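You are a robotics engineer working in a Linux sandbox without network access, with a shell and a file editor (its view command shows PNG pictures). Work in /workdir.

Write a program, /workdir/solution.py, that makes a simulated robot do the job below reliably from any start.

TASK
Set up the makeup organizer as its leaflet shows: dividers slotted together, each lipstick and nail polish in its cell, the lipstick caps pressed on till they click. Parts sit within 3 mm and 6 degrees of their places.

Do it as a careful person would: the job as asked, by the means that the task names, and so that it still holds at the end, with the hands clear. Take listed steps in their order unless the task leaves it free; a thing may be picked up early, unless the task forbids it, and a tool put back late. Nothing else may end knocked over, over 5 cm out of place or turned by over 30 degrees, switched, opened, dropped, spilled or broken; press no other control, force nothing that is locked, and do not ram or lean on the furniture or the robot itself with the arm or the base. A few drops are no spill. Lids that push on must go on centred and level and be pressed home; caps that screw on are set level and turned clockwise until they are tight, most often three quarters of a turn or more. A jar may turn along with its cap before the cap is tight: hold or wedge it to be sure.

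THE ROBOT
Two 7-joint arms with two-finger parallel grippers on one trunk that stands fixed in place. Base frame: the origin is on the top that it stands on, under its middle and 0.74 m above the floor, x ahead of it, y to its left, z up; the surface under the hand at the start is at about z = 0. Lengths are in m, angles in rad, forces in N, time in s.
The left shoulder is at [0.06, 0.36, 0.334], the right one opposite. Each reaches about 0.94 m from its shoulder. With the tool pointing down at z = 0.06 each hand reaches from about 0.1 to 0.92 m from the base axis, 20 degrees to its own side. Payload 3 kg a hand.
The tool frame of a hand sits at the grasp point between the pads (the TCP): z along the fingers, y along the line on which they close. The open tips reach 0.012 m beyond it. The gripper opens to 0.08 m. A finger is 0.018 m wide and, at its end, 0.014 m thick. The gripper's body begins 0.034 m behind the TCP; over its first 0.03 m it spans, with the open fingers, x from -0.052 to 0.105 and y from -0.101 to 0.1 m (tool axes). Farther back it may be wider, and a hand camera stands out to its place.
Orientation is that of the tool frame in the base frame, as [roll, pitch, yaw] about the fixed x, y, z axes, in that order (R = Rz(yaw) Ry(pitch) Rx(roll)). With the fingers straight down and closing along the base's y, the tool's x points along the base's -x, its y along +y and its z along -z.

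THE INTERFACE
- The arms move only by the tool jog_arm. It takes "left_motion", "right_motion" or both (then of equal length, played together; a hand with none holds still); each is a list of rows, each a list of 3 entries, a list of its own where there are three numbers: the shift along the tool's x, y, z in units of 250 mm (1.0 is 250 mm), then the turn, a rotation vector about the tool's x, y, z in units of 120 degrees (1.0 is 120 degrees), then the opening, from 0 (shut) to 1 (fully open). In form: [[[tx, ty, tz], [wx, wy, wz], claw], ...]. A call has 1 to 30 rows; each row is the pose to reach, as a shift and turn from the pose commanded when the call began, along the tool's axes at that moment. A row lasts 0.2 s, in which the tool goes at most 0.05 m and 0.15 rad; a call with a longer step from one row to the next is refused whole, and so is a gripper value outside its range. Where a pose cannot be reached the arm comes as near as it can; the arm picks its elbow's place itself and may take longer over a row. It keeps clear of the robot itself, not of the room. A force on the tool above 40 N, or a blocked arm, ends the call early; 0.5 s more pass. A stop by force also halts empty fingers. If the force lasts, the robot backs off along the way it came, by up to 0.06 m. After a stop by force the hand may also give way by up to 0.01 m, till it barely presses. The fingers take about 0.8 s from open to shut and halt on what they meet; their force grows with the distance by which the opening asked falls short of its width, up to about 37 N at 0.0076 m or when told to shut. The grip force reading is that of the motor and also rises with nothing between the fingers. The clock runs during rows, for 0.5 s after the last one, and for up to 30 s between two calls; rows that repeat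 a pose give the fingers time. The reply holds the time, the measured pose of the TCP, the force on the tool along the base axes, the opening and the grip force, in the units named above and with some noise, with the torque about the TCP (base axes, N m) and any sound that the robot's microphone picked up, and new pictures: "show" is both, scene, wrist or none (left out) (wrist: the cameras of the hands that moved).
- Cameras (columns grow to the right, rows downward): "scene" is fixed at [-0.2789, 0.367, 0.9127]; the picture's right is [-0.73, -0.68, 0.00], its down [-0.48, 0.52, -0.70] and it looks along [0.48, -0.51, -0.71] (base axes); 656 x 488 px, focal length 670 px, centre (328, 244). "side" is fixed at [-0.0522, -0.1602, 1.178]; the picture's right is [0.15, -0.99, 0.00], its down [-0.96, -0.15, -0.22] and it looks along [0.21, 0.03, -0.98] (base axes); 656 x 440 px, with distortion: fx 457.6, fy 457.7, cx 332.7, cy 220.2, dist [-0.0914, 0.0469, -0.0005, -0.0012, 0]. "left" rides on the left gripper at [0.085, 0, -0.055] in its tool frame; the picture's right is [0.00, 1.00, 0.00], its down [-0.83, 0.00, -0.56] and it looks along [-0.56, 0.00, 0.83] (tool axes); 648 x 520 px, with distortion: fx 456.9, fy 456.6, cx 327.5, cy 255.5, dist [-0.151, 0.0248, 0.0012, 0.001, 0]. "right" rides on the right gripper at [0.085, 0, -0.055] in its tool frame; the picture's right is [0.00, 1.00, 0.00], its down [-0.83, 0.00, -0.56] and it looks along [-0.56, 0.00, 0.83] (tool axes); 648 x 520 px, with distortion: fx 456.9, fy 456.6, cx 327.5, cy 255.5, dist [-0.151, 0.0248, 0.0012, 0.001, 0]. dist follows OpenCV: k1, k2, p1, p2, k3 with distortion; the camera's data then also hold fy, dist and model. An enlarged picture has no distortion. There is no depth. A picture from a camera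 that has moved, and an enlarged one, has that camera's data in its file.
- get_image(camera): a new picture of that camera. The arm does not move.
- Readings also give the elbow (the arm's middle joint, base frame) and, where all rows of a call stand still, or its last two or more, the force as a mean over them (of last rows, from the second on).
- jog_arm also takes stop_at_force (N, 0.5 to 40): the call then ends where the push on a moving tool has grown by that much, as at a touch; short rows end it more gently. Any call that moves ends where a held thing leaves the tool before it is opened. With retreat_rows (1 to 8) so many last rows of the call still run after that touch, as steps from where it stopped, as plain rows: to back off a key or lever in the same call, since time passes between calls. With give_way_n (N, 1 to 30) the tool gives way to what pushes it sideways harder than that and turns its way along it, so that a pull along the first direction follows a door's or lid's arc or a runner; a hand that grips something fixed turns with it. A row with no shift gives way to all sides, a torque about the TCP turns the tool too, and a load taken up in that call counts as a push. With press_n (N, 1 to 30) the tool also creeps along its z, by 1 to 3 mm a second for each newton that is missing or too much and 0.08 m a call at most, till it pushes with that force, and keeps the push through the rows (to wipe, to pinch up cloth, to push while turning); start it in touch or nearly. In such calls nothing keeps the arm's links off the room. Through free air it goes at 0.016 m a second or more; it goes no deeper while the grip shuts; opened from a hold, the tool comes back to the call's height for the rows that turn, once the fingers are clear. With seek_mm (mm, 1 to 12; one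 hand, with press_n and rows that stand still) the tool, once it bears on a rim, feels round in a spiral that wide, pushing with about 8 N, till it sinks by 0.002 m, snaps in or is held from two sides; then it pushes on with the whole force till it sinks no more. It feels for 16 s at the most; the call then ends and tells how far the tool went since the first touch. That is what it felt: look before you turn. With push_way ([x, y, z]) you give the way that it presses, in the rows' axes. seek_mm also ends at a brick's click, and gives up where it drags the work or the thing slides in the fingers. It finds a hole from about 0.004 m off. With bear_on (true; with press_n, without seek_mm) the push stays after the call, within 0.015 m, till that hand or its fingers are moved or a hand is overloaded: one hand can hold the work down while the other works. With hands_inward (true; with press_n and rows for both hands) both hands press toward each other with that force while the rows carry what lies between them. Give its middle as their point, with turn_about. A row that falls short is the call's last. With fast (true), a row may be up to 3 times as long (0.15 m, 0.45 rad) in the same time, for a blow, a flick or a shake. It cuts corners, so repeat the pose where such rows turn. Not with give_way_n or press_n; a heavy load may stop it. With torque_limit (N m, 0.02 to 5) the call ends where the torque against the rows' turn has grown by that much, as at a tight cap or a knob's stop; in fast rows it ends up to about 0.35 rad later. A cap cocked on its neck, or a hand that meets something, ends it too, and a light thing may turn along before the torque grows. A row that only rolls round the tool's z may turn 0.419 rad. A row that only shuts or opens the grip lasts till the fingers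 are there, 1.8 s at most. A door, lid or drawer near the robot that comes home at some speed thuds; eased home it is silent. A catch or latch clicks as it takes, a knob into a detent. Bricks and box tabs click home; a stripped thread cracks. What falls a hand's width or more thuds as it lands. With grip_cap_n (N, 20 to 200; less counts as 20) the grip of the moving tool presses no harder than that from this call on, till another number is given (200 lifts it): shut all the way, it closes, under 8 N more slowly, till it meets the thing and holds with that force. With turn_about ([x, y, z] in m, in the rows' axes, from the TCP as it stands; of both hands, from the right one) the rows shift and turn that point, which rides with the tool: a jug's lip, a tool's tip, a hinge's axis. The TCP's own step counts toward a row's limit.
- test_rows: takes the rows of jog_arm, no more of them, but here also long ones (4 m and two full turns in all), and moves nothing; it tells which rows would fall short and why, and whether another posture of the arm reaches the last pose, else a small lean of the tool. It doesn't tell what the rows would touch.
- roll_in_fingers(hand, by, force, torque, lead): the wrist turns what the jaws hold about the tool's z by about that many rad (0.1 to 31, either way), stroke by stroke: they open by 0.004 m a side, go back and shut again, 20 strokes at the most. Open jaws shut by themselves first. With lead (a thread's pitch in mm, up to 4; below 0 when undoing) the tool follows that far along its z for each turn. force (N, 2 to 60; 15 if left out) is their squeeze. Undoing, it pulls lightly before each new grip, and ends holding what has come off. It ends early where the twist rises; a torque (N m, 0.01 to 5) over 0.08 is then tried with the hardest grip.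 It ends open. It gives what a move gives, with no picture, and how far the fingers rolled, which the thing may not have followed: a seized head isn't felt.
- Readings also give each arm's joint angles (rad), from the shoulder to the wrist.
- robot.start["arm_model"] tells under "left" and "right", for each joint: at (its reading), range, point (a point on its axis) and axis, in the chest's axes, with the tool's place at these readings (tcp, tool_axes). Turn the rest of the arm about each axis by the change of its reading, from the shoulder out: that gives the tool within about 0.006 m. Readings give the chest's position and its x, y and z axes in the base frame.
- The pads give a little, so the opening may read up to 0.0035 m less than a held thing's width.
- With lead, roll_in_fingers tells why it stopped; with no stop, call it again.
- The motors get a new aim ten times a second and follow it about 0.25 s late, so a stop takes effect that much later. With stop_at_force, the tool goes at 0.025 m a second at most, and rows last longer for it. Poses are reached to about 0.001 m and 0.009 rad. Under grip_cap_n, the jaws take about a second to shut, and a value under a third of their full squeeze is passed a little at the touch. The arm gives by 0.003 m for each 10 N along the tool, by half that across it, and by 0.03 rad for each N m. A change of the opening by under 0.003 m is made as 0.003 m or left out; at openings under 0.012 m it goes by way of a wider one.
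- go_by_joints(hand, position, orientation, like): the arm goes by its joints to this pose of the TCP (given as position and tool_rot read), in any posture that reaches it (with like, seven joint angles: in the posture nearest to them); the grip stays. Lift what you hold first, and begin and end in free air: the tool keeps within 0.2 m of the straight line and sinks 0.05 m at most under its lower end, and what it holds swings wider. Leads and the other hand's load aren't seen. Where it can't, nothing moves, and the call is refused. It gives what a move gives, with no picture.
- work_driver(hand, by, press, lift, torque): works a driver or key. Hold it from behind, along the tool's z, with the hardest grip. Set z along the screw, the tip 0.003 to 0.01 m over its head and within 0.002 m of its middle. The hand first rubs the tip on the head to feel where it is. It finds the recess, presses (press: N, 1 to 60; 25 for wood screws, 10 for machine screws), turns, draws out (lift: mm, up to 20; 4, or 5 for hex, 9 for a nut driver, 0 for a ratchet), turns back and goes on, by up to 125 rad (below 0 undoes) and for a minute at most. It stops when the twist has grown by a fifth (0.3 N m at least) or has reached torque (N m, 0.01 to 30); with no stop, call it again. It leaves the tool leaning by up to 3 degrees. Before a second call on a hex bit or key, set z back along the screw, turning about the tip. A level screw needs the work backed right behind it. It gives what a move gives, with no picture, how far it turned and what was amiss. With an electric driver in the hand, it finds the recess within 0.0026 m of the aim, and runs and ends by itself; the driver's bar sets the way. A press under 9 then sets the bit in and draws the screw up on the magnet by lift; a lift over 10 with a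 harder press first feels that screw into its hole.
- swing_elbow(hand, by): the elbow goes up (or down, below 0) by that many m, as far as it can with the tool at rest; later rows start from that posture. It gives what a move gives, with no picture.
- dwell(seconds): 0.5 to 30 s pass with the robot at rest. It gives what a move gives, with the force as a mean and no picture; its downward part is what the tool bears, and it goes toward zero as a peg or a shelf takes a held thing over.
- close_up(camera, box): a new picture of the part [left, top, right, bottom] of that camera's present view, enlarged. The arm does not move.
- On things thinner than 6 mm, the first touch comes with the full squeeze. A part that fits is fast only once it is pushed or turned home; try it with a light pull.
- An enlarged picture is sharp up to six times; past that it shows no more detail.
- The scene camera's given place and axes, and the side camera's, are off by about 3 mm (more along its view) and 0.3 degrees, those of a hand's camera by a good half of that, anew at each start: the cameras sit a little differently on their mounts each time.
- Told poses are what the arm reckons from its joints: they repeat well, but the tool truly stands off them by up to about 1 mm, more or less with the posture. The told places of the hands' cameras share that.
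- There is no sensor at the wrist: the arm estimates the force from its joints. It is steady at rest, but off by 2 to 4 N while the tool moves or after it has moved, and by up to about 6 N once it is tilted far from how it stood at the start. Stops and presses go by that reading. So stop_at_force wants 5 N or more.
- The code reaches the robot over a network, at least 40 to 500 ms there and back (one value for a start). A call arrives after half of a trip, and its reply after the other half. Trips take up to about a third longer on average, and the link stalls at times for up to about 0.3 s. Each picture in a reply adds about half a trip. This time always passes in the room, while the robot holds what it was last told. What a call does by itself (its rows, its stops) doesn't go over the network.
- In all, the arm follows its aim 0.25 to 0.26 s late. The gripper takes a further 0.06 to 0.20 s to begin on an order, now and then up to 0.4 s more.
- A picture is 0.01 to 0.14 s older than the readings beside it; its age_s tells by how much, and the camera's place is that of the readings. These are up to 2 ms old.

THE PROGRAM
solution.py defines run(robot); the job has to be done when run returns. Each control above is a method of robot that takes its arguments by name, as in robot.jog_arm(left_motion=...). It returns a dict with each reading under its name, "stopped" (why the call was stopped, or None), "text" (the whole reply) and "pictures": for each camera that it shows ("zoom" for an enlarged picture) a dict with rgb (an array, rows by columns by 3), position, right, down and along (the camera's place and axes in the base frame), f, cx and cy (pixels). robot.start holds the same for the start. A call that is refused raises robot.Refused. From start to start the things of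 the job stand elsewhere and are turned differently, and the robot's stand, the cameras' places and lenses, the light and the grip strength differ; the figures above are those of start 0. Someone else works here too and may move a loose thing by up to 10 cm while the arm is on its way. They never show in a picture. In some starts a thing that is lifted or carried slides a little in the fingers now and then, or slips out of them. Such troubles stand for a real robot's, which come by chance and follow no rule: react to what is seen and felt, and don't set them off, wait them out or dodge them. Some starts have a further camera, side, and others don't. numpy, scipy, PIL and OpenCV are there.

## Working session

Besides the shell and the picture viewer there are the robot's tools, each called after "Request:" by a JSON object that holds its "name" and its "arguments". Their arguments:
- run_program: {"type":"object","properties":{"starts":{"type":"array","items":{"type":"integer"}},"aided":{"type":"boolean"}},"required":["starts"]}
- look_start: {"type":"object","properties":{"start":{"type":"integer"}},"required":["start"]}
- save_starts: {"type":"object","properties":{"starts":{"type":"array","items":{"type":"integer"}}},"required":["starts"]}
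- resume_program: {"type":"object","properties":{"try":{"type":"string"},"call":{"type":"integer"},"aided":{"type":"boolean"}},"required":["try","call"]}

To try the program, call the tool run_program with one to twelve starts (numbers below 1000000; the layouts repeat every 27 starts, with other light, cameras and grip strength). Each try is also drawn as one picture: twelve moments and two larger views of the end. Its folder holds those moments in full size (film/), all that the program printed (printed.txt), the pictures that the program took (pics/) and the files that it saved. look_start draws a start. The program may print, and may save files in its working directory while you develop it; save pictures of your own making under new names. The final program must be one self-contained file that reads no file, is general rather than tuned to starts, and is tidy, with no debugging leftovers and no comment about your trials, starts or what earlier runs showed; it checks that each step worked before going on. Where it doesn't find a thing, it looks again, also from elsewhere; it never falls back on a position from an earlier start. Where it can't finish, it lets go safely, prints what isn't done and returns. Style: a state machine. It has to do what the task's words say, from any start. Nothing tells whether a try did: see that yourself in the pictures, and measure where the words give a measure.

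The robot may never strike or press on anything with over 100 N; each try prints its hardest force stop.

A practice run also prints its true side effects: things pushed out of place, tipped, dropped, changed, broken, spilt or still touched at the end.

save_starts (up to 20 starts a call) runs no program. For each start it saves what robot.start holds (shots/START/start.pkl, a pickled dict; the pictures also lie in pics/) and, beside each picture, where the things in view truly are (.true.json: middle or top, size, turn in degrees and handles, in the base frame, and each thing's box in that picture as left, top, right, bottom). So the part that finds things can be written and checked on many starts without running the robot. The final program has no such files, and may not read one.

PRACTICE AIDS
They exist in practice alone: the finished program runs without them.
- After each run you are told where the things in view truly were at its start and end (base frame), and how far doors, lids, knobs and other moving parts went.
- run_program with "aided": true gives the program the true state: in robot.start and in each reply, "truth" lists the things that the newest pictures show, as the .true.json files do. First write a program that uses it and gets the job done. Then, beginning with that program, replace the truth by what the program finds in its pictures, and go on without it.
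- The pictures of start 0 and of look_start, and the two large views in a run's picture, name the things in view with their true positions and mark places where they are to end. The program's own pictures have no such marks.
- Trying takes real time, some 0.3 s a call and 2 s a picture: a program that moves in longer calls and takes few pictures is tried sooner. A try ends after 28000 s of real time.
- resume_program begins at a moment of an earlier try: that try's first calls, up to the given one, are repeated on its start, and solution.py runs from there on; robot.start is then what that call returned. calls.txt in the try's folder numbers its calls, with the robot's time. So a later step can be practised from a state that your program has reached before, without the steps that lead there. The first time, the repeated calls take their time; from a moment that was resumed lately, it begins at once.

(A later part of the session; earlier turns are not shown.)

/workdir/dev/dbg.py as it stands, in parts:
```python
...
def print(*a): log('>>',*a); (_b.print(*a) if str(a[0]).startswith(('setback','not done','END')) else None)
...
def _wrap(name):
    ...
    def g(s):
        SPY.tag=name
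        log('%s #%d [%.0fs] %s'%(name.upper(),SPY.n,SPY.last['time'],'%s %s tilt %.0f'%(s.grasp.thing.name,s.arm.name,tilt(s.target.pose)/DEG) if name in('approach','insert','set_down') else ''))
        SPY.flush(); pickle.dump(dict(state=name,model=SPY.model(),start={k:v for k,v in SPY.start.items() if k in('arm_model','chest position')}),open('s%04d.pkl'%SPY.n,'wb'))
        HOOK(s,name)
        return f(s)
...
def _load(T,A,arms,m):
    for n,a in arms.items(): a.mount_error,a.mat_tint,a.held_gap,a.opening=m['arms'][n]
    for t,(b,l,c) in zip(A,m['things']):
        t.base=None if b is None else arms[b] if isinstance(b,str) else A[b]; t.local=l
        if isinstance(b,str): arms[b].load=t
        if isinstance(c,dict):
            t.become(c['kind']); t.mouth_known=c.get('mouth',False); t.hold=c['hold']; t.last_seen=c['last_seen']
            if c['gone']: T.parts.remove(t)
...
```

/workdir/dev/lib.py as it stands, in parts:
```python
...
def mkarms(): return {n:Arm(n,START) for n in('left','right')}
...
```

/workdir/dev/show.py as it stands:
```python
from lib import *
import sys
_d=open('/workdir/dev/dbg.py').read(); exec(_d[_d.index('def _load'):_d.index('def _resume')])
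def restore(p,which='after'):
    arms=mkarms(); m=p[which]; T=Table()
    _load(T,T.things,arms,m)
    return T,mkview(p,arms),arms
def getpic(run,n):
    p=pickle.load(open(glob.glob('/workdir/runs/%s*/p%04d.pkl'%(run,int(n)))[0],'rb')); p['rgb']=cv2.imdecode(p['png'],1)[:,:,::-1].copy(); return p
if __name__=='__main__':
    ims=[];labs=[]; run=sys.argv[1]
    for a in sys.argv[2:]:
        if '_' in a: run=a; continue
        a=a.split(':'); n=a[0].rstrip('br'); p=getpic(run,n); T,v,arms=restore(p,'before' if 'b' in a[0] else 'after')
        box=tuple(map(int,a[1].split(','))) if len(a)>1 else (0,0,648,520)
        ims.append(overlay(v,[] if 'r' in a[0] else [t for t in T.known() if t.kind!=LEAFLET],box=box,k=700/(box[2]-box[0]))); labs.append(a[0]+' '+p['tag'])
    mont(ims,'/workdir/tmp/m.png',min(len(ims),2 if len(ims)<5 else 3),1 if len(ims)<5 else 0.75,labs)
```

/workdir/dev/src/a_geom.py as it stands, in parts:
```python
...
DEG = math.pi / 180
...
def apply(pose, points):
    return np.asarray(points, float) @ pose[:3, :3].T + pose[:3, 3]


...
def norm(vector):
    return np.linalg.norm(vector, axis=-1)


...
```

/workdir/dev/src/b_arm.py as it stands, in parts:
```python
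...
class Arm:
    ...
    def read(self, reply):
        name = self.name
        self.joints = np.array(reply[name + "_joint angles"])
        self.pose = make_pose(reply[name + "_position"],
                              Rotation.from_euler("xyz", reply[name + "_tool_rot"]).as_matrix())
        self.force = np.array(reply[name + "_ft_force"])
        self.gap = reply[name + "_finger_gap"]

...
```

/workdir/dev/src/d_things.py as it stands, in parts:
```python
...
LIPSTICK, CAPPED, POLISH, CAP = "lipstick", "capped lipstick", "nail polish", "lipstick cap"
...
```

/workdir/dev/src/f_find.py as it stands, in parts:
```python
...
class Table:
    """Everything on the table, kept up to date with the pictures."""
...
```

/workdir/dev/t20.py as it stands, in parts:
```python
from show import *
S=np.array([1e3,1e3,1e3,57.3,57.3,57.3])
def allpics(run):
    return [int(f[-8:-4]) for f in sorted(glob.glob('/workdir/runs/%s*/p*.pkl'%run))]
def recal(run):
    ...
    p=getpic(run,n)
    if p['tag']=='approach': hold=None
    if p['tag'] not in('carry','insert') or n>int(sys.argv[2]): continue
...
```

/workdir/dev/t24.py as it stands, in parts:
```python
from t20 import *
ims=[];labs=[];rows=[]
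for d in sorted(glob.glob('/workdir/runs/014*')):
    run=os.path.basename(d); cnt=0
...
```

Request:
{"name": "run_program", "arguments": {"starts": [4,5,6,7,8,9,10,11], "aided": true}}

```text
start 4: the program ran to its end; ended at 1890 s after 932 calls; force stops 0; side effects: none; picture: runs/015_start4/film.png
truly, at the start (base frame, m): makeup organizer middle [0.385, -0.09, 0.017], turned 40.0 degrees; long divider middle [0.362, 0.104, 0.022], turned -115.0 degrees; short divider middle [0.326, 0.121, 0.022], turned -115.0 degrees; short divider middle [0.29, 0.138, 0.022], turned -115.0 degrees; short divider middle [0.253, 0.155, 0.022], turned -115.0 degrees; red lipstick middle [0.398, -0.319, 0.033], turned -154.0 degrees; red nail polish middle [0.496, -0.369, 0.036], turned -161.0 degrees; pink lipstick middle [0.146, 0.026, 0.033], turned 172.0 degrees; pink nail polish middle [0.193, -0.165, 0.036], turned -112.0 degrees; orange lipstick middle [0.296, -0.243, 0.033], turned -162.0 degrees; orange nail polish middle [0.312, -0.331, 0.036], turned -47.0 degrees; purple lipstick middle [0.513, -0.527, 0.033], turned 45.0 degrees; purple nail polish middle [0.377, -0.223, 0.036], turned 164.0 degrees; lipstick cap middle [0.24, -0.475, 0.012], turned -10.0 degrees; lipstick cap middle [0.244, -0.047, 0.012], turned -14.0 degrees; lipstick cap middle [0.459, -0.496, 0.012], turned 103.0 degrees
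truly, at the end (base frame, m): makeup organizer middle [0.383, -0.091, 0.017], turned 40.0 degrees; long divider middle [0.386, -0.095, 0.024], turned -140.0 degrees; short divider middle [0.414, -0.065, 0.024], turned 130.0 degrees; short divider middle [0.353, -0.117, 0.024], turned 130.0 degrees; short divider middle [0.384, -0.091, 0.024], turned 130.0 degrees; red lipstick middle [0.351, -0.146, 0.043], turned 38.0 degrees; red nail polish middle [0.328, -0.118, 0.046], turned -50.0 degrees; pink lipstick middle [0.381, -0.118, 0.043], turned 167.0 degrees; pink nail polish middle [0.358, -0.092, 0.046], turned 41.0 degrees; orange lipstick middle [0.412, -0.095, 0.043], turned -78.0 degrees; orange nail polish middle [0.387, -0.066, 0.046], turned -141.0 degrees; purple lipstick middle [0.443, -0.069, 0.043], turned -95.0 degrees; purple nail polish middle [0.419, -0.041, 0.046], turned 128.0 degrees; lipstick cap middle [0.381, -0.118, 0.063], turned 71.0 degrees; lipstick cap middle [0.443, -0.069, 0.063], turned -87.0 degrees; lipstick cap middle [0.412, -0.095, 0.063], turned -149.0 degrees
setback: the lipstick cap did not go in
setback: the lipstick cap did not go in
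setback: the lipstick cap slipped out of the fingers
setback: things near the lipstick cap have moved
setback: the lipstick cap did not go in
setback: the lipstick cap did not go in
setback: the red nail polish did not go in
END t=1890 real=1872 setbacks=7

start 5: the program ran to its end; ended at 917 s after 472 calls; force stops 0; side effects: mk cap2 is still touched; picture: runs/015_start5/film.png
truly, at the start (base frame, m): makeup organizer middle [0.322, -0.127, 0.017], turned -85.0 degrees; long divider middle [0.376, 0.137, 0.022], turned -109.0 degrees; short divider middle [0.339, 0.15, 0.022], turned -109.0 degrees; short divider middle [0.301, 0.163, 0.022], turned -109.0 degrees; short divider middle [0.263, 0.176, 0.022], turned -109.0 degrees; red lipstick middle [0.197, -0.313, 0.033], turned -64.0 degrees; red nail polish middle [0.365, -0.416, 0.036], turned 146.0 degrees; pink lipstick middle [0.343, -0.264, 0.033], turned 93.0 degrees; pink nail polish middle [0.281, -0.37, 0.036], turned 97.0 degrees; orange lipstick middle [0.292, -0.279, 0.033], turned 97.0 degrees; orange nail polish middle [0.316, -0.474, 0.036], turned -19.0 degrees; purple lipstick middle [0.126, -0.073, 0.033], turned -126.0 degrees; purple nail polish middle [0.423, -0.483, 0.036], turned 58.0 degrees; lipstick cap middle [0.42, 0.015, 0.012], turned 54.0 degrees; lipstick cap middle [0.195, -0.15, 0.012], turned 89.0 degrees; lipstick cap middle [0.413, -0.238, 0.012], turned 127.0 degrees
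truly, at the end (base frame, m): makeup organizer middle [0.322, -0.126, 0.017], turned -85.0 degrees; long divider middle [0.318, -0.126, 0.024], turned -85.0 degrees; short divider middle [0.325, -0.166, 0.024], turned 5.0 degrees; short divider middle [0.318, -0.086, 0.024], turned 5.0 degrees; short divider middle [0.321, -0.126, 0.024], turned 5.0 degrees; red lipstick middle [0.298, -0.07, 0.043], turned -164.0 degrees; red nail polish middle [0.365, -0.416, 0.036], turned 146.0 degrees; pink lipstick middle [0.3, -0.108, 0.043], turned 38.0 degrees; pink nail polish middle [0.281, -0.37, 0.036], turned 97.0 degrees; orange lipstick middle [0.303, -0.148, 0.043], turned -154.0 degrees; orange nail polish middle [0.316, -0.474, 0.036], turned -19.0 degrees; purple lipstick middle [0.307, -0.189, 0.043], turned 179.0 degrees; purple nail polish middle [0.423, -0.483, 0.036], turned 58.0 degrees; lipstick cap middle [0.42, 0.015, 0.012], turned 54.0 degrees; lipstick cap middle [0.195, -0.15, 0.012], turned 89.0 degrees; lipstick cap middle [0.299, -0.068, 0.158], turned -42.0 degrees
setback: the tray is not where it was
setback: the tray is not where it was
setback: the tray is not where it was
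setback: the tray is not where it was
setback: the tray is not where it was
setback: the tray is not where it was
setback: the tray is not where it was
setback: the tray is not where it was
END stopped by dev hook
END t=916 real=1032 setbacks=8

start 6: the program ran to its end; ended at 1115 s after 581 calls; force stops 0; side effects: none; picture: runs/015_start6/film.png
truly, at the start (base frame, m): makeup organizer middle [0.364, -0.065, 0.017], turned -83.0 degrees; long divider middle [0.456, 0.097, 0.022], turned -91.0 degrees; short divider middle [0.416, 0.098, 0.022], turned -91.0 degrees; short divider middle [0.376, 0.098, 0.022], turned -91.0 degrees; short divider middle [0.336, 0.099, 0.022], turned -91.0 degrees; red lipstick middle [0.148, -0.481, 0.033], turned 47.0 degrees; red nail polish middle [0.327, -0.273, 0.036], turned -64.0 degrees; pink lipstick middle [0.261, 0.043, 0.033], turned 77.0 degrees; pink nail polish middle [0.41, -0.442, 0.036], turned -79.0 degrees; orange lipstick middle [0.394, -0.514, 0.033], turned -35.0 degrees; orange nail polish middle [0.2, -0.121, 0.036], turned 27.0 degrees; purple lipstick middle [0.33, -0.195, 0.033], turned -40.0 degrees; purple nail polish middle [0.271, -0.503, 0.036], turned -78.0 degrees; lipstick cap middle [0.203, -0.465, 0.012], turned -68.0 degrees; lipstick cap middle [0.403, -0.375, 0.012], turned 150.0 degrees; lipstick cap middle [0.252, -0.298, 0.012], turned 147.0 degrees
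truly, at the end (base frame, m): makeup organizer middle [0.364, -0.066, 0.017], turned -83.0 degrees; long divider middle [0.36, -0.067, 0.024], turned -83.0 degrees; short divider middle [0.364, -0.066, 0.024], turned 7.0 degrees; short divider middle [0.359, -0.027, 0.024], turned 7.0 degrees; short divider middle [0.368, -0.106, 0.024], turned 7.0 degrees; red lipstick middle [0.338, -0.008, 0.043], turned 158.0 degrees; red nail polish middle [0.327, -0.273, 0.036], turned -64.0 degrees; pink lipstick middle [0.343, -0.047, 0.043], turned 53.0 degrees; pink nail polish middle [0.41, -0.442, 0.036], turned -79.0 degrees; orange lipstick middle [0.348, -0.087, 0.043], turned 92.0 degrees; orange nail polish middle [0.2, -0.121, 0.036], turned 27.0 degrees; purple lipstick middle [0.35, -0.128, 0.043], turned -78.0 degrees; purple nail polish middle [0.271, -0.503, 0.036], turned -78.0 degrees; lipstick cap middle [0.205, 0.08, 0.017], turned 93.0 degrees; lipstick cap middle [0.338, -0.008, 0.063], turned 48.0 degrees; lipstick cap middle [0.343, -0.047, 0.063], turned 51.0 degrees
setback: the lipstick cap slipped out of the fingers
setback: no way to take the lipstick cap
setback: no way to take the lipstick cap
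setback: no way to take the lipstick cap
setback: no way to take the lipstick cap
setback: no way to take the lipstick cap
setback: no way to take the lipstick cap
setback: no way to take the lipstick cap
END stopped by dev hook
END t=1115 real=1054 setbacks=8

start 7: the program ran to its end; ended at 1051 s after 529 calls; force stops 0; side effects: mk cap3 is still touched; picture: runs/015_start7/film.png
truly, at the start (base frame, m): makeup organizer middle [0.317, -0.011, 0.017], turned 178.0 degrees; long divider middle [0.388, 0.14, 0.022], turned -113.0 degrees; short divider middle [0.352, 0.156, 0.022], turned -113.0 degrees; short divider middle [0.315, 0.171, 0.022], turned -113.0 degrees; short divider middle [0.278, 0.187, 0.022], turned -113.0 degrees; red lipstick middle [0.398, -0.319, 0.033], turned 140.0 degrees; red nail polish middle [0.386, -0.444, 0.036], turned -109.0 degrees; pink lipstick middle [0.233, -0.167, 0.033], turned 152.0 degrees; pink nail polish middle [0.238, -0.48, 0.036], turned -5.0 degrees; orange lipstick middle [0.178, -0.202, 0.033], turned -28.0 degrees; orange nail polish middle [0.357, -0.105, 0.036], turned -75.0 degrees; purple lipstick middle [0.294, -0.339, 0.033], turned -125.0 degrees; purple nail polish middle [0.365, -0.232, 0.036], turned 38.0 degrees; lipstick cap middle [0.311, 0.069, 0.012], turned 161.0 degrees; lipstick cap middle [0.336, -0.531, 0.012], turned -63.0 degrees; lipstick cap middle [0.266, -0.106, 0.012], turned 132.0 degrees
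truly, at the end (base frame, m): makeup organizer middle [0.315, -0.013, 0.017], turned 178.0 degrees; long divider middle [0.316, -0.008, 0.024], turned 178.0 degrees; short divider middle [0.355, -0.014, 0.024], turned -92.0 degrees; short divider middle [0.315, -0.013, 0.024], turned -92.0 degrees; short divider middle [0.275, -0.011, 0.024], turned -92.0 degrees; red lipstick middle [0.377, 0.005, 0.043], turned -72.0 degrees; red nail polish middle [0.386, -0.444, 0.036], turned -109.0 degrees; pink lipstick middle [0.337, 0.006, 0.043], turned -150.0 degrees; pink nail polish middle [0.238, -0.48, 0.036], turned -5.0 degrees; orange lipstick middle [0.297, 0.007, 0.043], turned -105.0 degrees; orange nail polish middle [0.357, -0.105, 0.036], turned -75.0 degrees; purple lipstick middle [0.257, 0.008, 0.043], turned 126.0 degrees; purple nail polish middle [0.365, -0.232, 0.036], turned 38.0 degrees; lipstick cap middle [0.311, 0.069, 0.012], turned 161.0 degrees; lipstick cap middle [0.377, 0.005, 0.063], turned 58.0 degrees; lipstick cap middle [0.266, -0.106, 0.012], turned 132.0 degrees
setback: the short divider did not go in
setback: the short divider did not go in
setback: the short divider did not go in
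setback: the short divider did not go in
setback: the short divider did not go in
setback: the orange lipstick did not go in
setback: the orange lipstick did not go in
setback: the lipstick cap did not go in
END stopped by dev hook
END t=1050 real=1094 setbacks=8

start 8: the program ran to its end; ended at 1309 s after 597 calls; force stops 0; side effects: mk cap3 is still touched; picture: runs/015_start8/film.png
truly, at the start (base frame, m): makeup organizer middle [0.283, 0.03, 0.017], turned -86.0 degrees; long divider middle [0.419, 0.204, 0.022], turned -82.0 degrees; short divider middle [0.379, 0.199, 0.022], turned -82.0 degrees; short divider middle [0.34, 0.193, 0.022], turned -82.0 degrees; short divider middle [0.3, 0.187, 0.022], turned -82.0 degrees; red lipstick middle [0.269, -0.342, 0.033], turned -158.0 degrees; red nail polish middle [0.458, 0.054, 0.036], turned -58.0 degrees; pink lipstick middle [0.459, -0.055, 0.033], turned 87.0 degrees; pink nail polish middle [0.257, -0.16, 0.036], turned -97.0 degrees; orange lipstick middle [0.21, -0.325, 0.033], turned -20.0 degrees; orange nail polish middle [0.387, -0.241, 0.036], turned -76.0 degrees; purple lipstick middle [0.392, 0.071, 0.033], turned 91.0 degrees; purple nail polish middle [0.355, -0.332, 0.036], turned -39.0 degrees; lipstick cap middle [0.209, -0.105, 0.012], turned 94.0 degrees; lipstick cap middle [0.386, -0.004, 0.012], turned -147.0 degrees; lipstick cap middle [0.361, -0.43, 0.012], turned 114.0 degrees
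truly, at the end (base frame, m): makeup organizer middle [0.283, 0.029, 0.017], turned -86.0 degrees; long divider middle [0.28, 0.029, 0.024], turned -86.0 degrees; short divider middle [0.281, 0.069, 0.024], turned 3.0 degrees; short divider middle [0.286, -0.01, 0.024], turned 3.0 degrees; short divider middle [0.284, 0.03, 0.024], turned 4.0 degrees; red lipstick middle [0.261, 0.089, 0.043], turned -170.0 degrees; red nail polish middle [0.458, 0.054, 0.036], turned -58.0 degrees; pink lipstick middle [0.262, 0.048, 0.043], turned -151.0 degrees; pink nail polish middle [0.257, -0.16, 0.036], turned -97.0 degrees; orange lipstick middle [0.265, 0.006, 0.043], turned -122.0 degrees; orange nail polish middle [0.387, -0.241, 0.036], turned -76.0 degrees; purple lipstick middle [0.267, -0.031, 0.043], turned 169.0 degrees; purple nail polish middle [0.355, -0.332, 0.036], turned -39.0 degrees; lipstick cap middle [0.169, -0.176, 0.012], turned 169.0 degrees; lipstick cap middle [0.261, 0.089, 0.063], turned 56.0 degrees; lipstick cap middle [0.262, 0.048, 0.063], turned 152.0 degrees
setback: the short divider did not go in
setback: the short divider did not go in
setback: the lipstick cap is not where it was
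setback: no way to put down the lipstick cap
setback: no way to put down the lipstick cap
setback: no way to put down the lipstick cap
setback: no way to put down the lipstick cap
setback: no way to put down the lipstick cap
END stopped by dev hook
END t=1307 real=1287 setbacks=8

start 9: the program ran to its end; ended at 510 s after 260 calls; force stops 0; side effects: mk short1 is still touched; picture: runs/015_start9/film.png
truly, at the start (base frame, m): makeup organizer middle [0.288, -0.089, 0.017], turned 48.0 degrees; long divider middle [0.38, 0.177, 0.022], turned -60.0 degrees; short divider middle [0.345, 0.158, 0.022], turned -60.0 degrees; short divider middle [0.31, 0.138, 0.022], turned -60.0 degrees; short divider middle [0.276, 0.118, 0.022], turned -60.0 degrees; red lipstick middle [0.529, -0.388, 0.033], turned -83.0 degrees; red nail polish middle [0.45, -0.038, 0.036], turned -5.0 degrees; pink lipstick middle [0.46, -0.12, 0.033], turned 175.0 degrees; pink nail polish middle [0.352, -0.317, 0.036], turned -147.0 degrees; orange lipstick middle [0.328, -0.573, 0.033], turned -131.0 degrees; orange nail polish middle [0.353, -0.427, 0.036], turned 9.0 degrees; purple lipstick middle [0.248, -0.38, 0.033], turned 143.0 degrees; purple nail polish middle [0.144, -0.138, 0.036], turned 114.0 degrees; lipstick cap middle [0.233, -0.545, 0.012], turned -163.0 degrees; lipstick cap middle [0.295, -0.431, 0.012], turned 173.0 degrees; lipstick cap middle [0.226, -0.302, 0.012], turned -168.0 degrees
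truly, at the end (base frame, m): makeup organizer middle [0.287, -0.089, 0.017], turned 48.0 degrees; long divider middle [0.291, -0.092, 0.024], turned -132.0 degrees; short divider middle [0.524, 0.213, 0.002], turned 0.0 degrees; short divider middle [0.288, -0.09, 0.046], turned 138.0 degrees; short divider middle [0.275, 0.118, 0.022], turned -60.0 degrees; red lipstick middle [0.529, -0.388, 0.033], turned -83.0 degrees; red nail polish middle [0.45, -0.038, 0.036], turned -5.0 degrees; pink lipstick middle [0.46, -0.12, 0.033], turned 175.0 degrees; pink nail polish middle [0.352, -0.317, 0.036], turned -147.0 degrees; orange lipstick middle [0.328, -0.573, 0.033], turned -131.0 degrees; orange nail polish middle [0.353, -0.427, 0.036], turned 9.0 degrees; purple lipstick middle [0.248, -0.38, 0.033], turned 143.0 degrees; purple nail polish middle [0.144, -0.138, 0.036], turned 114.0 degrees; lipstick cap middle [0.233, -0.545, 0.012], turned -163.0 degrees; lipstick cap middle [0.295, -0.431, 0.012], turned 173.0 degrees; lipstick cap middle [0.226, -0.302, 0.012], turned -168.0 degrees
setback: the short divider did not go in
setback: the short divider did not go in
setback: the short divider did not go in
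setback: the short divider did not go in
setback: the short divider did not go in
setback: the short divider did not go in
setback: the short divider did not go in
setback: the short divider did not go in
END stopped by dev hook
END t=509 real=542 setbacks=8

start 10: the program ran to its end; ended at 1018 s after 584 calls; force stops 0; side effects: none; picture: runs/015_start10/film.png
truly, at the start (base frame, m): makeup organizer middle [0.337, 0.002, 0.017], turned -89.0 degrees; long divider middle [0.499, 0.233, 0.022], turned -113.0 degrees; short divider middle [0.462, 0.248, 0.022], turned -113.0 degrees; short divider middle [0.426, 0.264, 0.022], turned -113.0 degrees; short divider middle [0.389, 0.279, 0.022], turned -113.0 degrees; red lipstick middle [0.219, -0.333, 0.033], turned 70.0 degrees; red nail polish middle [0.271, 0.161, 0.036], turned -38.0 degrees; pink lipstick middle [0.385, -0.194, 0.033], turned -153.0 degrees; pink nail polish middle [0.277, -0.163, 0.036], turned 3.0 degrees; orange lipstick middle [0.179, -0.09, 0.033], turned 157.0 degrees; orange nail polish middle [0.208, 0.058, 0.036], turned -131.0 degrees; purple lipstick middle [0.403, -0.261, 0.033], turned -9.0 degrees; purple nail polish middle [0.292, -0.263, 0.036], turned -21.0 degrees; lipstick cap middle [0.23, -0.034, 0.012], turned 17.0 degrees; lipstick cap middle [0.428, -0.102, 0.012], turned 28.0 degrees; lipstick cap middle [0.161, -0.147, 0.012], turned 153.0 degrees
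truly, at the end (base frame, m): makeup organizer middle [0.337, 0.001, 0.017], turned -88.0 degrees; long divider middle [0.333, 0.0, 0.024], turned -89.0 degrees; short divider middle [0.336, 0.041, 0.024], turned 1.0 degrees; short divider middle [0.337, 0.001, 0.024], turned 1.0 degrees; short divider middle [0.339, -0.039, 0.024], turned 2.0 degrees; red lipstick middle [0.316, 0.059, 0.043], turned -154.0 degrees; red nail polish middle [0.271, 0.161, 0.036], turned -38.0 degrees; pink lipstick middle [0.317, 0.02, 0.043], turned -122.0 degrees; pink nail polish middle [0.277, -0.163, 0.036], turned 3.0 degrees; orange lipstick middle [0.318, -0.019, 0.043], turned -171.0 degrees; orange nail polish middle [0.208, 0.058, 0.036], turned -131.0 degrees; purple lipstick middle [0.319, -0.06, 0.043], turned -67.0 degrees; purple nail polish middle [0.292, -0.263, 0.036], turned -21.0 degrees; lipstick cap middle [0.23, -0.034, 0.012], turned 17.0 degrees; lipstick cap middle [0.428, -0.102, 0.012], turned 28.0 degrees; lipstick cap middle [0.161, -0.147, 0.012], turned 153.0 degrees
setback: the lipstick cap slipped out of the fingers
setback: not found: lipstick cap
setback: not found: lipstick cap
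setback: not found: lipstick cap
setback: not found: lipstick cap
setback: not found: lipstick cap
setback: not found: lipstick cap
setback: not found: lipstick cap
END stopped by dev hook
END t=1018 real=909 setbacks=8

start 11: the program ran to its end; ended at 1836 s after 920 calls; force stops 1, the hardest at 40 N; side effects: none; picture: runs/015_start11/film.png
truly, at the start (base frame, m): makeup organizer middle [0.254, -0.073, 0.017], turned -69.0 degrees; long divider middle [0.319, 0.138, 0.022], turned -96.0 degrees; short divider middle [0.279, 0.143, 0.022], turned -96.0 degrees; short divider middle [0.24, 0.147, 0.022], turned -96.0 degrees; short divider middle [0.2, 0.152, 0.022], turned -96.0 degrees; red lipstick middle [0.24, -0.426, 0.033], turned 122.0 degrees; red nail polish middle [0.461, -0.066, 0.036], turned -43.0 degrees; pink lipstick middle [0.39, -0.359, 0.033], turned 82.0 degrees; pink nail polish middle [0.177, -0.246, 0.036], turned -139.0 degrees; orange lipstick middle [0.296, -0.25, 0.033], turned -39.0 degrees; orange nail polish middle [0.448, -0.372, 0.036], turned 25.0 degrees; purple lipstick middle [0.328, -0.386, 0.033], turned -20.0 degrees; purple nail polish middle [0.533, -0.478, 0.036], turned 146.0 degrees; lipstick cap middle [0.35, -0.508, 0.012], turned 158.0 degrees; lipstick cap middle [0.379, -0.249, 0.012], turned 4.0 degrees; lipstick cap middle [0.385, -0.035, 0.012], turned 98.0 degrees
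truly, at the end (base frame, m): makeup organizer middle [0.255, -0.074, 0.017], turned -69.0 degrees; long divider middle [0.251, -0.076, 0.024], turned -69.0 degrees; short divider middle [0.269, -0.112, 0.024], turned 21.0 degrees; short divider middle [0.254, -0.074, 0.024], turned 21.0 degrees; short divider middle [0.24, -0.037, 0.024], turned 21.0 degrees; red lipstick middle [0.215, -0.025, 0.043], turned -97.0 degrees; red nail polish middle [0.248, -0.013, 0.046], turned -159.0 degrees; pink lipstick middle [0.229, -0.064, 0.043], turned 178.0 degrees; pink nail polish middle [0.262, -0.051, 0.046], turned -159.0 degrees; orange lipstick middle [0.244, -0.1, 0.043], turned -78.0 degrees; orange nail polish middle [0.277, -0.087, 0.046], turned 109.0 degrees; purple lipstick middle [0.257, -0.137, 0.043], turned -104.0 degrees; purple nail polish middle [0.291, -0.124, 0.046], turned -163.0 degrees; lipstick cap middle [0.257, -0.137, 0.063], turned -18.0 degrees; lipstick cap middle [0.215, -0.025, 0.063], turned 78.0 degrees; lipstick cap middle [0.229, -0.064, 0.063], turned -25.0 degrees
setback: the lipstick cap did not go in
setback: the lipstick cap did not go in
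setback: the lipstick cap did not go in
setback: the lipstick cap did not go in
setback: the lipstick cap did not go in
END t=1836 real=1906 setbacks=5
```

```bash
cd /workdir/dev; sed -i 's/^for d in/for d in/; s/s\/nail polish\/pol\/g;/s\/nail polish\/pol\/g; s\/lip cap\/cap\/g; s\/ did not go in\/\/; s\/held \/\/; s\/SET_DOWN #\\([0-9]*\\) [^ ]*\/SD\\1\/;/' sm; ./sm "015" 1900
```

```text
== 015_start10: |#74 long R0|in -0.1; #109 short R0|in 0.8; #137 short R0|in 0.9; #164 short R0|in 0.9; #192 red lip L38|in -0.2; #235 red lip R0|in 1.3; #261 pink lip L0|in 0.5; #294 orange lip L0|in 0.6; #319 purple lip L0|in 0.4; #356 cap R46|LOST cap|!!cap slipped out of the fingers|SEARCH #377 [697s] |setback: not found: cap|SEARCH #404 [739s] |setback: not found: cap|SEARCH #434 [786s] |setback: not found: cap|SEARCH #464 [834s] |setback: not found: cap|SEARCH #494 [880s] |setback: not found: cap|SEARCH #524 [926s] |setback: not found: cap|SEARCH #554 [975s] |setback: not found: cap|END stopped by dev hook|END t=1018 real=909 setbacks=8|
== 015_start11: |#70 long R12|in -0.6; #104 short R0|in 0.2; #131 short R0|in 0.1; #158 short R12|in 0.7; #185 red lip R52|in 0.4; #213 pink lip R12|in 0.7; #240 orange lip L0|in 1.8; #272 purple lip L25|in 2.0; #318 cap R38|in 19.2|!!cap|SD349 cap R38; #364 cap R38|in 10.4|pr 1.1 True; #403 cap L0|SD421 cap L0; #428 cap L38|cap s=0.92 [1.0 -0.1 0.4](-0.04 -9.97 0.08) [-1.2 0.3 -1.8] 10/1 SLIP|in 21.3|!!cap|cap s=0.83 [-0.8 -0.3 -0.1](-0.02 7.05 0.07) [-0.1 0.0 -2.0] 7/9 SLIP|in 21.2|!!cap|cap s=0.81 [-0.6 0.2 0.4](0.05 2.66 -0.14) [-1.2 -0.3 -1.6] 3/2 SLIP|in 10.6|pr -0.4 True; #486 cap R25|SD504 cap R25; #511 cap R38|cap s=0.81 [1.0 0.2 -0.2](-0.05 -6.46 0.08) [13.2 -35.9 94.0] 6/0 SLIP|cap s=0.92 [-1.2 -0.1 0.6](0.03 2.78 -0.04) [12.6 -35.3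 20.0] 3/0 SLIP|in 20.4|!!cap|in 20.9|!!cap|in 10.7|pr 0.7 True; #584 cap R25|cap s=0.91 [-1.5 0.1 1.6](0.01 2.72 -0.04) [1.3 -0.7 -2.5] 87/90 SLIP|SD602 cap R22; #609 cap R38|in 10.3|pr -0.2 True; #662 purple capped lip L0|in 0.9; #687 red pol L0|in -0.1; #726 pink pol L25|in 0.7; #754 orange pol R12|in -0.7; #783 purple pol R12|in 0.6; #821 pink pol L0|in 1.3; #859 red pol L0|in 1.7; #888 orange capped lip L0|in 2.2|END t=1836 real=1906 setbacks=5|
== 015_start4: |#75 long R0|in 2.0; #110 short R0|short s=0.76 [0.4 0.2 1.1](0.07 -3.99 -0.01) [-1.2 -0.3 -0.1] 4/4 SLIP|in 0.5; #136 short R0|in 0.8; #161 short R0|in 0.7; #186 red lip L0|in 0.5; #218 pink lip R12|in 1.1; #249 orange lip L0|in 1.0; #280 purple lip R0|in 0.7|REFUSED go_by_joints it found no way there; nothing moved|go_by_joints missed R[-2.533  1.488  1.524  2.874 -1.397  1.624 -2.208] [-0.092 -0.898  0.246  0.07   0.524 -0.783 -0.312] None|REFUSED go_by_joints it found no way there; nothing moved|go_by_joints missed R[-2.579  1.039  1.647  2.909 -1.135  1.233 -2.364] [-0.088 -0.362  0.158  0.037  0.259 -0.298 -0.172] None|REFUSED go_by_joints it found no way there; nothing moved|go_by_joints missed R[-2.6    1.083  1.665  2.91  -1.137  1.28  -2.372] [-0.095 -0.352  0.154  0.036  0.242 -0.296 -0.166] None|REFUSED go_by_joints it found no way there; nothing moved|go_by_joints missed R[-2.614  1.11   1.672  2.91  -1.146  1.304 -2.373] [-0.091 -0.368  0.155  0.033  0.254 -0.304 -0.172] None|REFUSED go_by_joints it found no way there; nothing moved|go_by_joints missed R[-2.414  1.326  1.565  2.894 -1.371  1.531 -2.528] [-0.152 -0.794  0.289  0.064  0.483 -0.697 -0.289] None|REFUSED go_by_joints it found no way there; nothing moved|go_by_joints missed R[-2.49   0.929  1.71   2.926 -1.129  1.182 -2.672] [-0.118 -0.309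  0.178  0.034  0.23  -0.26  -0.152] None|REFUSED go_by_joints it found no way there; nothing moved|go_by_joints missed R[-2.511  0.973  1.727  2.927 -1.135  1.226 -2.676] [-0.117 -0.294  0.163  0.031  0.213 -0.254 -0.146] None|REFUSED go_by_joints it found no way there; nothing moved|go_by_joints missed R[-2.414  1.326  1.565  2.894 -1.371  1.531 -2.528] [-0.152 -0.797  0.289  0.063  0.491 -0.7   -0.296] None|go_by_joints missed R[-0.141 -1.033 -0.434  1.697  0.257  1.646 -0.336] [-0.651  0.244  0.031 -0.048  0.462  0.235 -0.355] None; #375 cap R46|in 19.0|!
== 015_start5: |#67 long L0|in -0.8; #94 short R0|in 0.3; #126 short R0|in 1.1; #153 short L12|in 0.9; #182 red lip L25|in -0.4; #211 pink lip L0|in 0.7; #238 orange lip L0|in 0.9; #267 purple lip L0|purple lip s=0.82 [0.1 0.0 -0.8](0.06 3.82 -0.01) [0.1 -0.5 -0.7] 4/0 SLIP|in 0.2; #322 cap L12|SD344 cap L12|cap s=0.91 [0.1 0.1 -0.4](0.00 1.46 -0.06) [-0.3 -0.9 0.9] 92/91 SLIP; #351 cap L38|cap s=0.91 [0.7 0.3 -0.2](-0.04 -6.32 0.05) [-0.7 0.5 -1.1] 84/90 SLIP|LOST tray|!!tray is not where it was|SEARCH #367 [694s] |FOUND tray [321.8 -126.1 16.4] up [0.    0.002 1.   ]  [-0.2 -0.1 -0.6] 0/0|LOST tray|!!tray is not where it was|SEARCH #382 [726s] |FOUND tray [322.0 -125.9 16.4] up [0.    0.002 1.   ]  [-0.0 0.1 -0.6] 0/0|LOST tray|!!tray is not where it was|SEARCH #397 [757s] |FOUND tray [323.0 -126.9 16.5] up [0.001 0.002 1.   ]  [1.0 -0.9 -0.5] 0/0|LOST tray|!!tray is not where it was|SEARCH #412 [789s] |FOUND tray [321.9 -126.2 16.5] up [-0.     0.002  1.   ]  [-0.1 -0.2 -0.5] 0/0|LOST tray|!!tray is not where it was|SEARCH #427 [821s] |FOUND tray [321.8 -126.1 16.4] up [0.    0.002 1.   ]  [-0.2 -0.1 -0.6] 0/0|LOST tray|!!tray is not where it was|SEARCH #442 [854s] |FOUND tray [321.9 -126.6 16.3] up [0.    0.002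 1.   ]  [-0.1 -0.6 -0.7] 0/0|LOST tray|!!tray is not where it was|SEARCH #457 [885s] |FOUND tray [322.8 -124.6 16.4] up [-0.     0.002  1.   ]  [0.8 1.4 -0.6] 0/0|LOST tray|!!tray is not where it was|END stopped by dev hook|END t=916 real=1032 setbacks=8|
== 015_start6: |#79 long R0|in -0.4; #113 short L0|in 0.6; #141 short L0|in 0.7; #166 short L0|short s=0.83 [0.4 0.0 2.2](-0.04 -3.82 0.03) [0.3 -0.3 -0.5] 4/4 SLIP|short s=0.87 [1.7 -0.0 0.0](0.00 -2.86 0.00) [-0.9 -0.0 -0.6] 3/0 SLIP|in -0.5; #192 red lip R52|red lip s=0.82 [-1.7 0.2 1.1](-0.00 -0.53 -0.00) [0.4 0.8 -2.7] 1/0 SLIP|red lip s=0.73 [0.2 -0.3 -0.1](0.03 1.69 0.08) [-0.5 -0.4 -3.2] 2/1 SLIP|in -1.7; #222 pink lip R0|in 1.1; #249 orange lip R12|in 1.2; #277 purple lip L0|in 1.2|REFUSED go_by_joints it found no way there; nothing moved|go_by_joints missed R[-2.78   1.478  1.658  2.988 -1.269  1.631 -2.17 ] [ 0.056 -0.721  0.227 -0.014  0.365 -0.593 -0.111] None|REFUSED go_by_joints it found no way there; nothing moved|go_by_joints missed R[-2.766  1.449  1.529  2.987 -1.39   1.581 -2.168] [-0.098 -0.732  0.415  0.025  0.535 -0.595 -0.23 ] None|REFUSED go_by_joints it found no way there; nothing moved|go_by_joints missed R[-2.815  1.083  1.736  3.    -1.123  1.284 -2.283] [-0.049 -0.366  0.208  0.012  0.266 -0.298 -0.115] None|REFUSED go_by_joints it found no way there; nothing moved|go_by_joints missed R[-2.815  1.083  1.736  3.    -1.124  1.284 -2.283] [-0.049 -0.366  0.208  0.012  0.267 -0.298 -0.115] None; #343 cap R38|in 9.8|pr 0.8 True; #385 cap L0|REFUSED go_by_joints it found no way there; nothing moved|go_by_joints missed L[ 0.089  0.226  1.05   2.678  2.611 -0.4   -0.995] [-0.127 -1.408  0.556  0.354 -1.042  1.566  1.587] None|REFUSED go_by_joints it found no way there; nothing moved|SD414 cap L0;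 #421 cap R46|cap s=0.90 [1.8 0.1 1.1](-0.03 -5.73 0.04) [-0.9 -0.2 -0.5] 6/3 SLIP|in 10.1|pr -0.6 True; #462 cap L12|SD486 cap L12; #493 cap R38|in 10.1|pr 0.6 True; #535 cap R12|REFUSED go_by_joints it found no way there; nothing moved|go_by_joints missed R[ 0.37   0.117 -0.527  2.732 -1.863 -0.074 -1.16 ] [ 0.237  0.082 -0.115 -0.168 -0.671 -0.083  0.82 ] None|SD556 
== 015_start7: |#75 long R0|in -0.1; #107 short R0|short s=0.91 [1.5 -0.3 -0.0](0.02 -6.26 0.04) [0.4 -1.2 -1.5] 5/2 SLIP|in -0.7|!!short|short s=0.86 [-2.3 0.2 0.9](0.18 5.80 -0.07) [-0.1 0.2 -0.6] 1/2 SLIP|in 19.7|!!short|in 0.1; #155 short R0|short s=0.95 [1.4 -0.3 0.9](0.02 -5.00 0.04) [0.0 -0.4 -2.5] 4/1 SLIP|in -1.6|!!short|short s=0.90 [-1.9 0.3 0.0](0.15 4.19 -0.05) [-0.3 0.1 -1.2] 4/5 SLIP|short s=0.92 [0.2 -0.1 1.4](-0.16 -4.78 -0.22) [0.3 0.6 -3.8] 5/1 SLIP|in -2.8|!!short|short s=0.83 [3.6 -0.1 0.8](-0.19 -8.46 0.11) [0.1 -0.2 -6.1] 9/5 SLIP|in 1.9|!!short|short s=0.87 [2.1 -0.0 0.5](0.09 -5.54 -0.00) [-0.4 -0.2 -8.7] 14/6 SLIP|SD206 short R20; #213 short L0|short s=0.89 [-0.6 -0.1 3.0](0.05 -0.90 -0.13) [-0.3 0.4 -0.6] 1/0 SLIP|short s=0.80 [2.6 0.0 -0.1](-0.00 -3.33 -0.03) [0.7 1.3 -1.9] 3/1 SLIP|in -0.8; #245 short R0|in 0.3; #276 red lip L0|in 0.5; #309 pink lip L0|in 0.5; #335 orange lip L12|orange lip s=0.76 [0.4 -0.1 -0.2](0.00 6.47 -0.00) [1.6 -1.3 -1.1] 7/0 SLIP|in 0.0|!!orange lip|orange lip s=0.84 [-0.8 -0.0 0.8](0.03 -6.86 -0.01) [-0.4 0.2 -1.5] 7/7 SLIP|orange lip s=0.73 [0.3 0.0 -0.6](-0.02 6.65 0.01) [1.8 -0.4 -1.3] 6/0 SLIP|in -0.2|!!orange lip|orange lip s=0.76 [-0.4 0.1 0.5](-0.20 -5.78 0.10) [-1.1 0.3 -1.1] 1/2 SLIP|orange lip s=0.76 [1.5 -0.1 -1.7](0.02 3.80 -0.01) [1.8 -0.5 -0.5] 3/1 SLIP|in 0.5; #384 purple lip L12|in 0.6; #424 purple lip R0|in 1.2; #464 cap R46|in 9.8|pr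 1.5 True; #504 cap R38|in 18.4|!!cap|END stopped by dev hook|END t=1050 real=1094 setbacks=8|
== 015_start8: |#83 long R0|in 0.1; #116 short R0|in 24.8|!!short|in 19.4|!!short|in 0.1; #163 short R0|in 0.6; #190 short R0|in 1.2; #216 red lip L25|in -0.3; #260 red lip R0|red lip s=0.79 [1.2 0.4 0.3](-0.05 -2.78 -0.01) [-0.9 -0.4 -0.4] 2/1 SLIP|in 0.9; #285 pink lip R0|in 1.1; #310 orange lip L25|in 0.0; #345 purple lip R0|in 0.9; #396 cap R12|SD410 cap R12; #417 cap R38|cap s=0.88 [0.7 0.5 -0.2](-0.08 -6.55 0.11) [0.2 -0.2 -0.4] 83/90 SLIP|cap s=0.89 [-0.7 -0.1 0.0](-0.02 3.24 0.04) [-0.5 -1.5 -0.1] 3/6 SLIP|in 12.1|pr 2.2 True; #457 cap L12|LOST cap|!!cap is not where it was|SEARCH #470 [1018s] |FOUND cap [169.1 -175.7 12.0] up [-1.  0.  0.]  [0.1 0.3 -0.0] 90/90; #484 cap R25|SD501 cap R25; #508 cap R46|in 9.9|pr -0.5 True; #552 pink capped lip R0|in 0.9; #577 cap R46|cap s=0.91 [-0.9 0.1 1.9](0.00 -9.92 -0.02) [241.3 -195.8 82.8] 100/90 SLIP|setback: no way to put down the cap|setback: no way to put down the cap|setback: no way to put down the cap|setback: no way to put down the cap|setback: no way to put down the cap|END stopped by dev hook|END t=1307 real=1287 setbacks=8|
== 015_start9: |#79 long R12|long s=0.87 [-0.1 0.1 -0.1](0.00 -2.19 -0.02) [-0.0 0.2 0.0] 2/0 SLIP|in 0.0; #114 short L0|in 24.3|!!short|in 21.9|!!short|in 21.3|!!short|SD166 short L0|LOST short|FOUND short [524.4 212.9 1.9] up [ 0.001  1.    -0.   ]  [0.4 -0.1 -0.1] 90/90; #173 short L0|in 20.9|!!short|short s=0.77 [-0.2 -0.1 0.6](-0.11 -1.19 -0.15) [-0.0 0.4 -0.7] 0/1 SLIP|in 19.6|!!short|in 20.4|!!short|SD221 short L1; #228 short L0|in 21.6|!!short|in 21.1|!!short|END stopped by dev hook|END t=509 real=542 setbacks=8|
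```

```bash
cd /workdir/dev; cat > t25.py <<'E'
from t20 import *
# true in-hand drift
for d in sorted(sum([glob.glob('/workdir/runs/%s*'%r) for r in sys.argv[1:]],[])):
    run=os.path.basename(d); ref=None; out=[]; cnt=0; last=None
    for n in allpics(run):
        p=pickle.load(open('%s/p%04d.pkl'%(d,n),'rb'))
        if p['tag']=='approach': ref=None
        if p['tag'] not in('carry','insert','set_down') or not p['truth']: continue
        arms=mkarms(); T=Table(); _load(T,T.things,arms,p['before'])
        for a in arms.values(): a.read(p['state'])
        a=arms[p['camera']]; th=a.load
        if th is None: continue
        if ref is None: ref=th.hold; contact=0; cnt+=1; k=0; last=np.zeros(3)
        k+=1
        pose=a.pose@ref; mid=apply(pose,th.shape.middle if th.kind!=CAPPED else (0,0,0.0325))
        c=[t for t in p['truth'] if t['name']==th.name.replace('capped ','')]
        if not c: continue
        t=min(c,key=lambda t:norm(mid-t['centre']))
        e=(np.array(t['centre'])-mid)*1e3
        if norm(e)>30: continue
        e=e@a.pose[:3,:3]; dt=t['tilt']-math.acos(min(1,pose[2,2]))/DEG
        now=np.r_[e[0],e[2],dt]
        if (abs(now-last)>(2.2,2.2,2.2)).any(): out.append('#%d %s %s k%d (%.1f %.1f %.0f°)'%(n,p['tag'][:3],th.name[-9:],k,*(now-last)))
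        last=now
    print(run,cnt,'picks:','; '.join(out))
E
sed -i 's/^from show import \*/from show import *\nfrom show import _load/' t20.py; sed -i 's/^from t20 import \*/from t20 import *\nfrom show import _load/' t25.py; python3 t25.py 014 015
```

```text
014_start4 12 picks: 
014_start5 2 picks: 
014_start6 2 picks: #127 car g divider k10 (-0.2 -0.0 -3°)
014_start7 11 picks: #287 ins  lipstick k3 (-0.1 -0.4 -4°)
014_start8 14 picks: #478 set stick cap k2 (0.2 -0.7 -3°)
014_start9 11 picks: #360 ins stick cap k2 (0.5 0.5 180°); #394 set stick cap k11 (1.3 -0.8 -178°); #423 ins stick cap k2 (0.2 0.5 179°)
015_start10 10 picks: #210 car  lipstick k1 (-0.1 -2.6 -0°)
015_start11 24 picks: #287 car  lipstick k1 (-1.8 -2.3 -0°); #444 ins stick cap k2 (-2.8 -0.2 1°); #699 car il polish k1 (-0.5 -3.0 -0°); #739 car il polish k1 (-0.5 -2.7 -0°); #871 car il polish k1 (-2.9 -0.9 -0°)
015_start4 21 picks: #94 car g divider k1 (-1.6 3.8 6°); #106 ins g divider k4 (-1.1 -2.7 -6°); #125 ins t divider k2 (-0.8 2.9 4°); #128 ins t divider k3 (-0.3 0.2 -8°); #633 set stick cap k2 (0.5 -1.3 5°); #752 ins il polish k2 (-0.9 3.1 0°); #818 car il polish k1 (0.8 -2.2 -0°); #894 car il polish k1 (-2.3 0.1 -0°)
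015_start5 10 picks: #196 car  lipstick k1 (0.6 -2.3 -0°)
015_start6 14 picks: #181 ins t divider k2 (0.6 2.0 4°); #184 ins t divider k3 (-0.4 0.4 -7°); #442 ins stick cap k2 (1.5 1.4 4°); #445 ins stick cap k3 (0.2 0.3 -5°)
015_start7 12 picks: #232 car t divider k1 (-1.3 2.7 -0°)
015_start8 15 picks: 
015_start9 4 picks: 
```

```bash
cd /workdir/dev; for s in 4 6 10; do echo == $s; grep -B7 -m1 "slipped out" /workdir/runs/015_start$s/log.txt | grep -v "picture$" | cut -c1-200; done; grep -h "heard\|left the\|slip" /workdir/runs/015*/log.txt | sed 's/.*gap [0-9./]* //' | sed 's/[0-9]\+/N/g' | sort | uniq -c | sort -rn | cut -c1-260 | head
```

```text
== 4
    #516 969.3 jog r p[455.8 -485.5 52.7] F[0.0, -3.1, 0.3] gap 41.2/0 
TAKE #516 [969s] 
    #517 972.4 jog r p[455.9 -485.4 17.2] F[-0.2, -1.3, 1.0] gap 41.2/0 
    #518 974.1 jog r p[455.9 -485.4 17.3] F[0.1, -1.3, 1.5] gap 23.4/23 
    #519 976.7 jog r p[456.1 -485.9 47.6] F[1.6, -1.9, -0.3] gap 23.4/23 
    #520 978.2 jog r p[455.2 -485.6 102.7] F[-0.2, -1.7, -2.4] gap 0.0/13 stopped in row 4 (right hand): the held thing left the tool; the commanded pose is now the measured one
      LOST lipstick cap
>> setback: the lipstick cap slipped out of the fingers
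== 6
    #552 1070.3 jog r p[411.2 -329.4 94.6] F[-0.3, -0.9, 1.2] gap 22.9/32 
      go_by_joints missed right [ 0.37   0.117 -0.527  2.732 -1.863 -0.074 -1.16 ] [ 0.237  0.082 -0.115 -0.168 -0.671 -0.083  0.82 ] None
SET_DOWN #556 [1079s] lipstick cap right tilt 12
      held lipstick cap s=0.94 [0.0 -0.0 -0.5](0.02 -0.21 0.16) vs truth [-0.1 -0.8 -0.3] tilt 90/90
    #558 1083.1 jog r p[200.0 14.6 60.4] F[0.4, -0.7, 1.9] gap 0.0/24 stopped in row 14 (right hand): the held thing left the tool; the commanded pose is now the measured one
      LOST lipstick cap
>> setback: the lipstick cap slipped out of the fingers
== 10
    #372 688.7 jog r p[392.4 -397.9 46.9] F[-1.0, 0.6, -1.6] gap 23.3/28 
    #373 690.1 jog r p[392.2 -398.0 102.1] F[-0.3, 0.4, -2.8] gap 23.3/28 
CARRY #373 [690s] 
      held lipstick cap s=0.95 [-0.2 0.1 -0.3](0.00 -0.49 -0.02) vs truth [-39.6 -286.3 84.3] tilt 90/90
    #377 696.6 go_ r p[434.1 -169.2 221.4] F[-0.6, -0.2, -1.1] gap 0.0/14 heard: thud, thud | stopped (right hand): the held thing left the tool; the commanded pose is now the measured one
      LOST lipstick cap
>> setback: the lipstick cap slipped out of the fingers
      9 heard: snap | stopped in row N (right hand): the force on the tool changed by as much as was asked; the commanded pose now lies on the row's line, as far along as the tool got
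      3 heard: snap
      3 >> setback: the lipstick cap slipped out of the fingers
      2 stopped in row N (right hand): the held thing left the tool; the commanded pose is now the measured one
      2 heard: snap | stopped in row N (left hand): the force on the tool changed by as much as was asked; the commanded pose now lies on the row's line, as far along as the tool got
      1 heard: thud, thud | stopped (right hand): the held thing left the tool; the commanded pose is now the measured one
```

```bash
cd /workdir/dev; grep -B1 "held lipstick cap.*SLIP" /workdir/runs/015_start{5,8,11}/log.txt | grep -o "start[0-9]*/\|#[0-9]* picture\|([-0-9. ]*)" | tr '\n' ' ' | sed 's/start[0-9]*\/ start/start/g; s/picture start[0-9]*\///g'
```

```text
start5/ #345  (0.00 1.46 -0.06) start5/ #363  (-0.04 -6.32 0.05) start8/ #432  (-0.08 -6.55 0.11) start8/ #443  (-0.02 3.24 0.04) start8/ #591  (0.00 -9.92 -0.02) start11/ #444  (-0.04 -9.97 0.08) start11/ #461  (-0.02 7.05 0.07) start11/ #466  (0.05 2.66 -0.14) start11/ #526  (-0.05 -6.46 0.08) start11/ #532  (0.03 2.78 -0.04) start11/ #599  (0.01 2.72 -0.04) 
```

```bash
cd /workdir/dev; python3 show.py 015_start5 363b:230,310,430,520 015_start8 432b:230,310,430,520 591b:230,310,430,520  015_start11 444b:230,310,430,520 526b:230,310,430,520 532b:230,310,430,520; python3 -c "
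import cv2; i=cv2.imread('/workdir/tmp/m.png'); print(i.shape)"
```

```text
(1102, 1575, 3)
```

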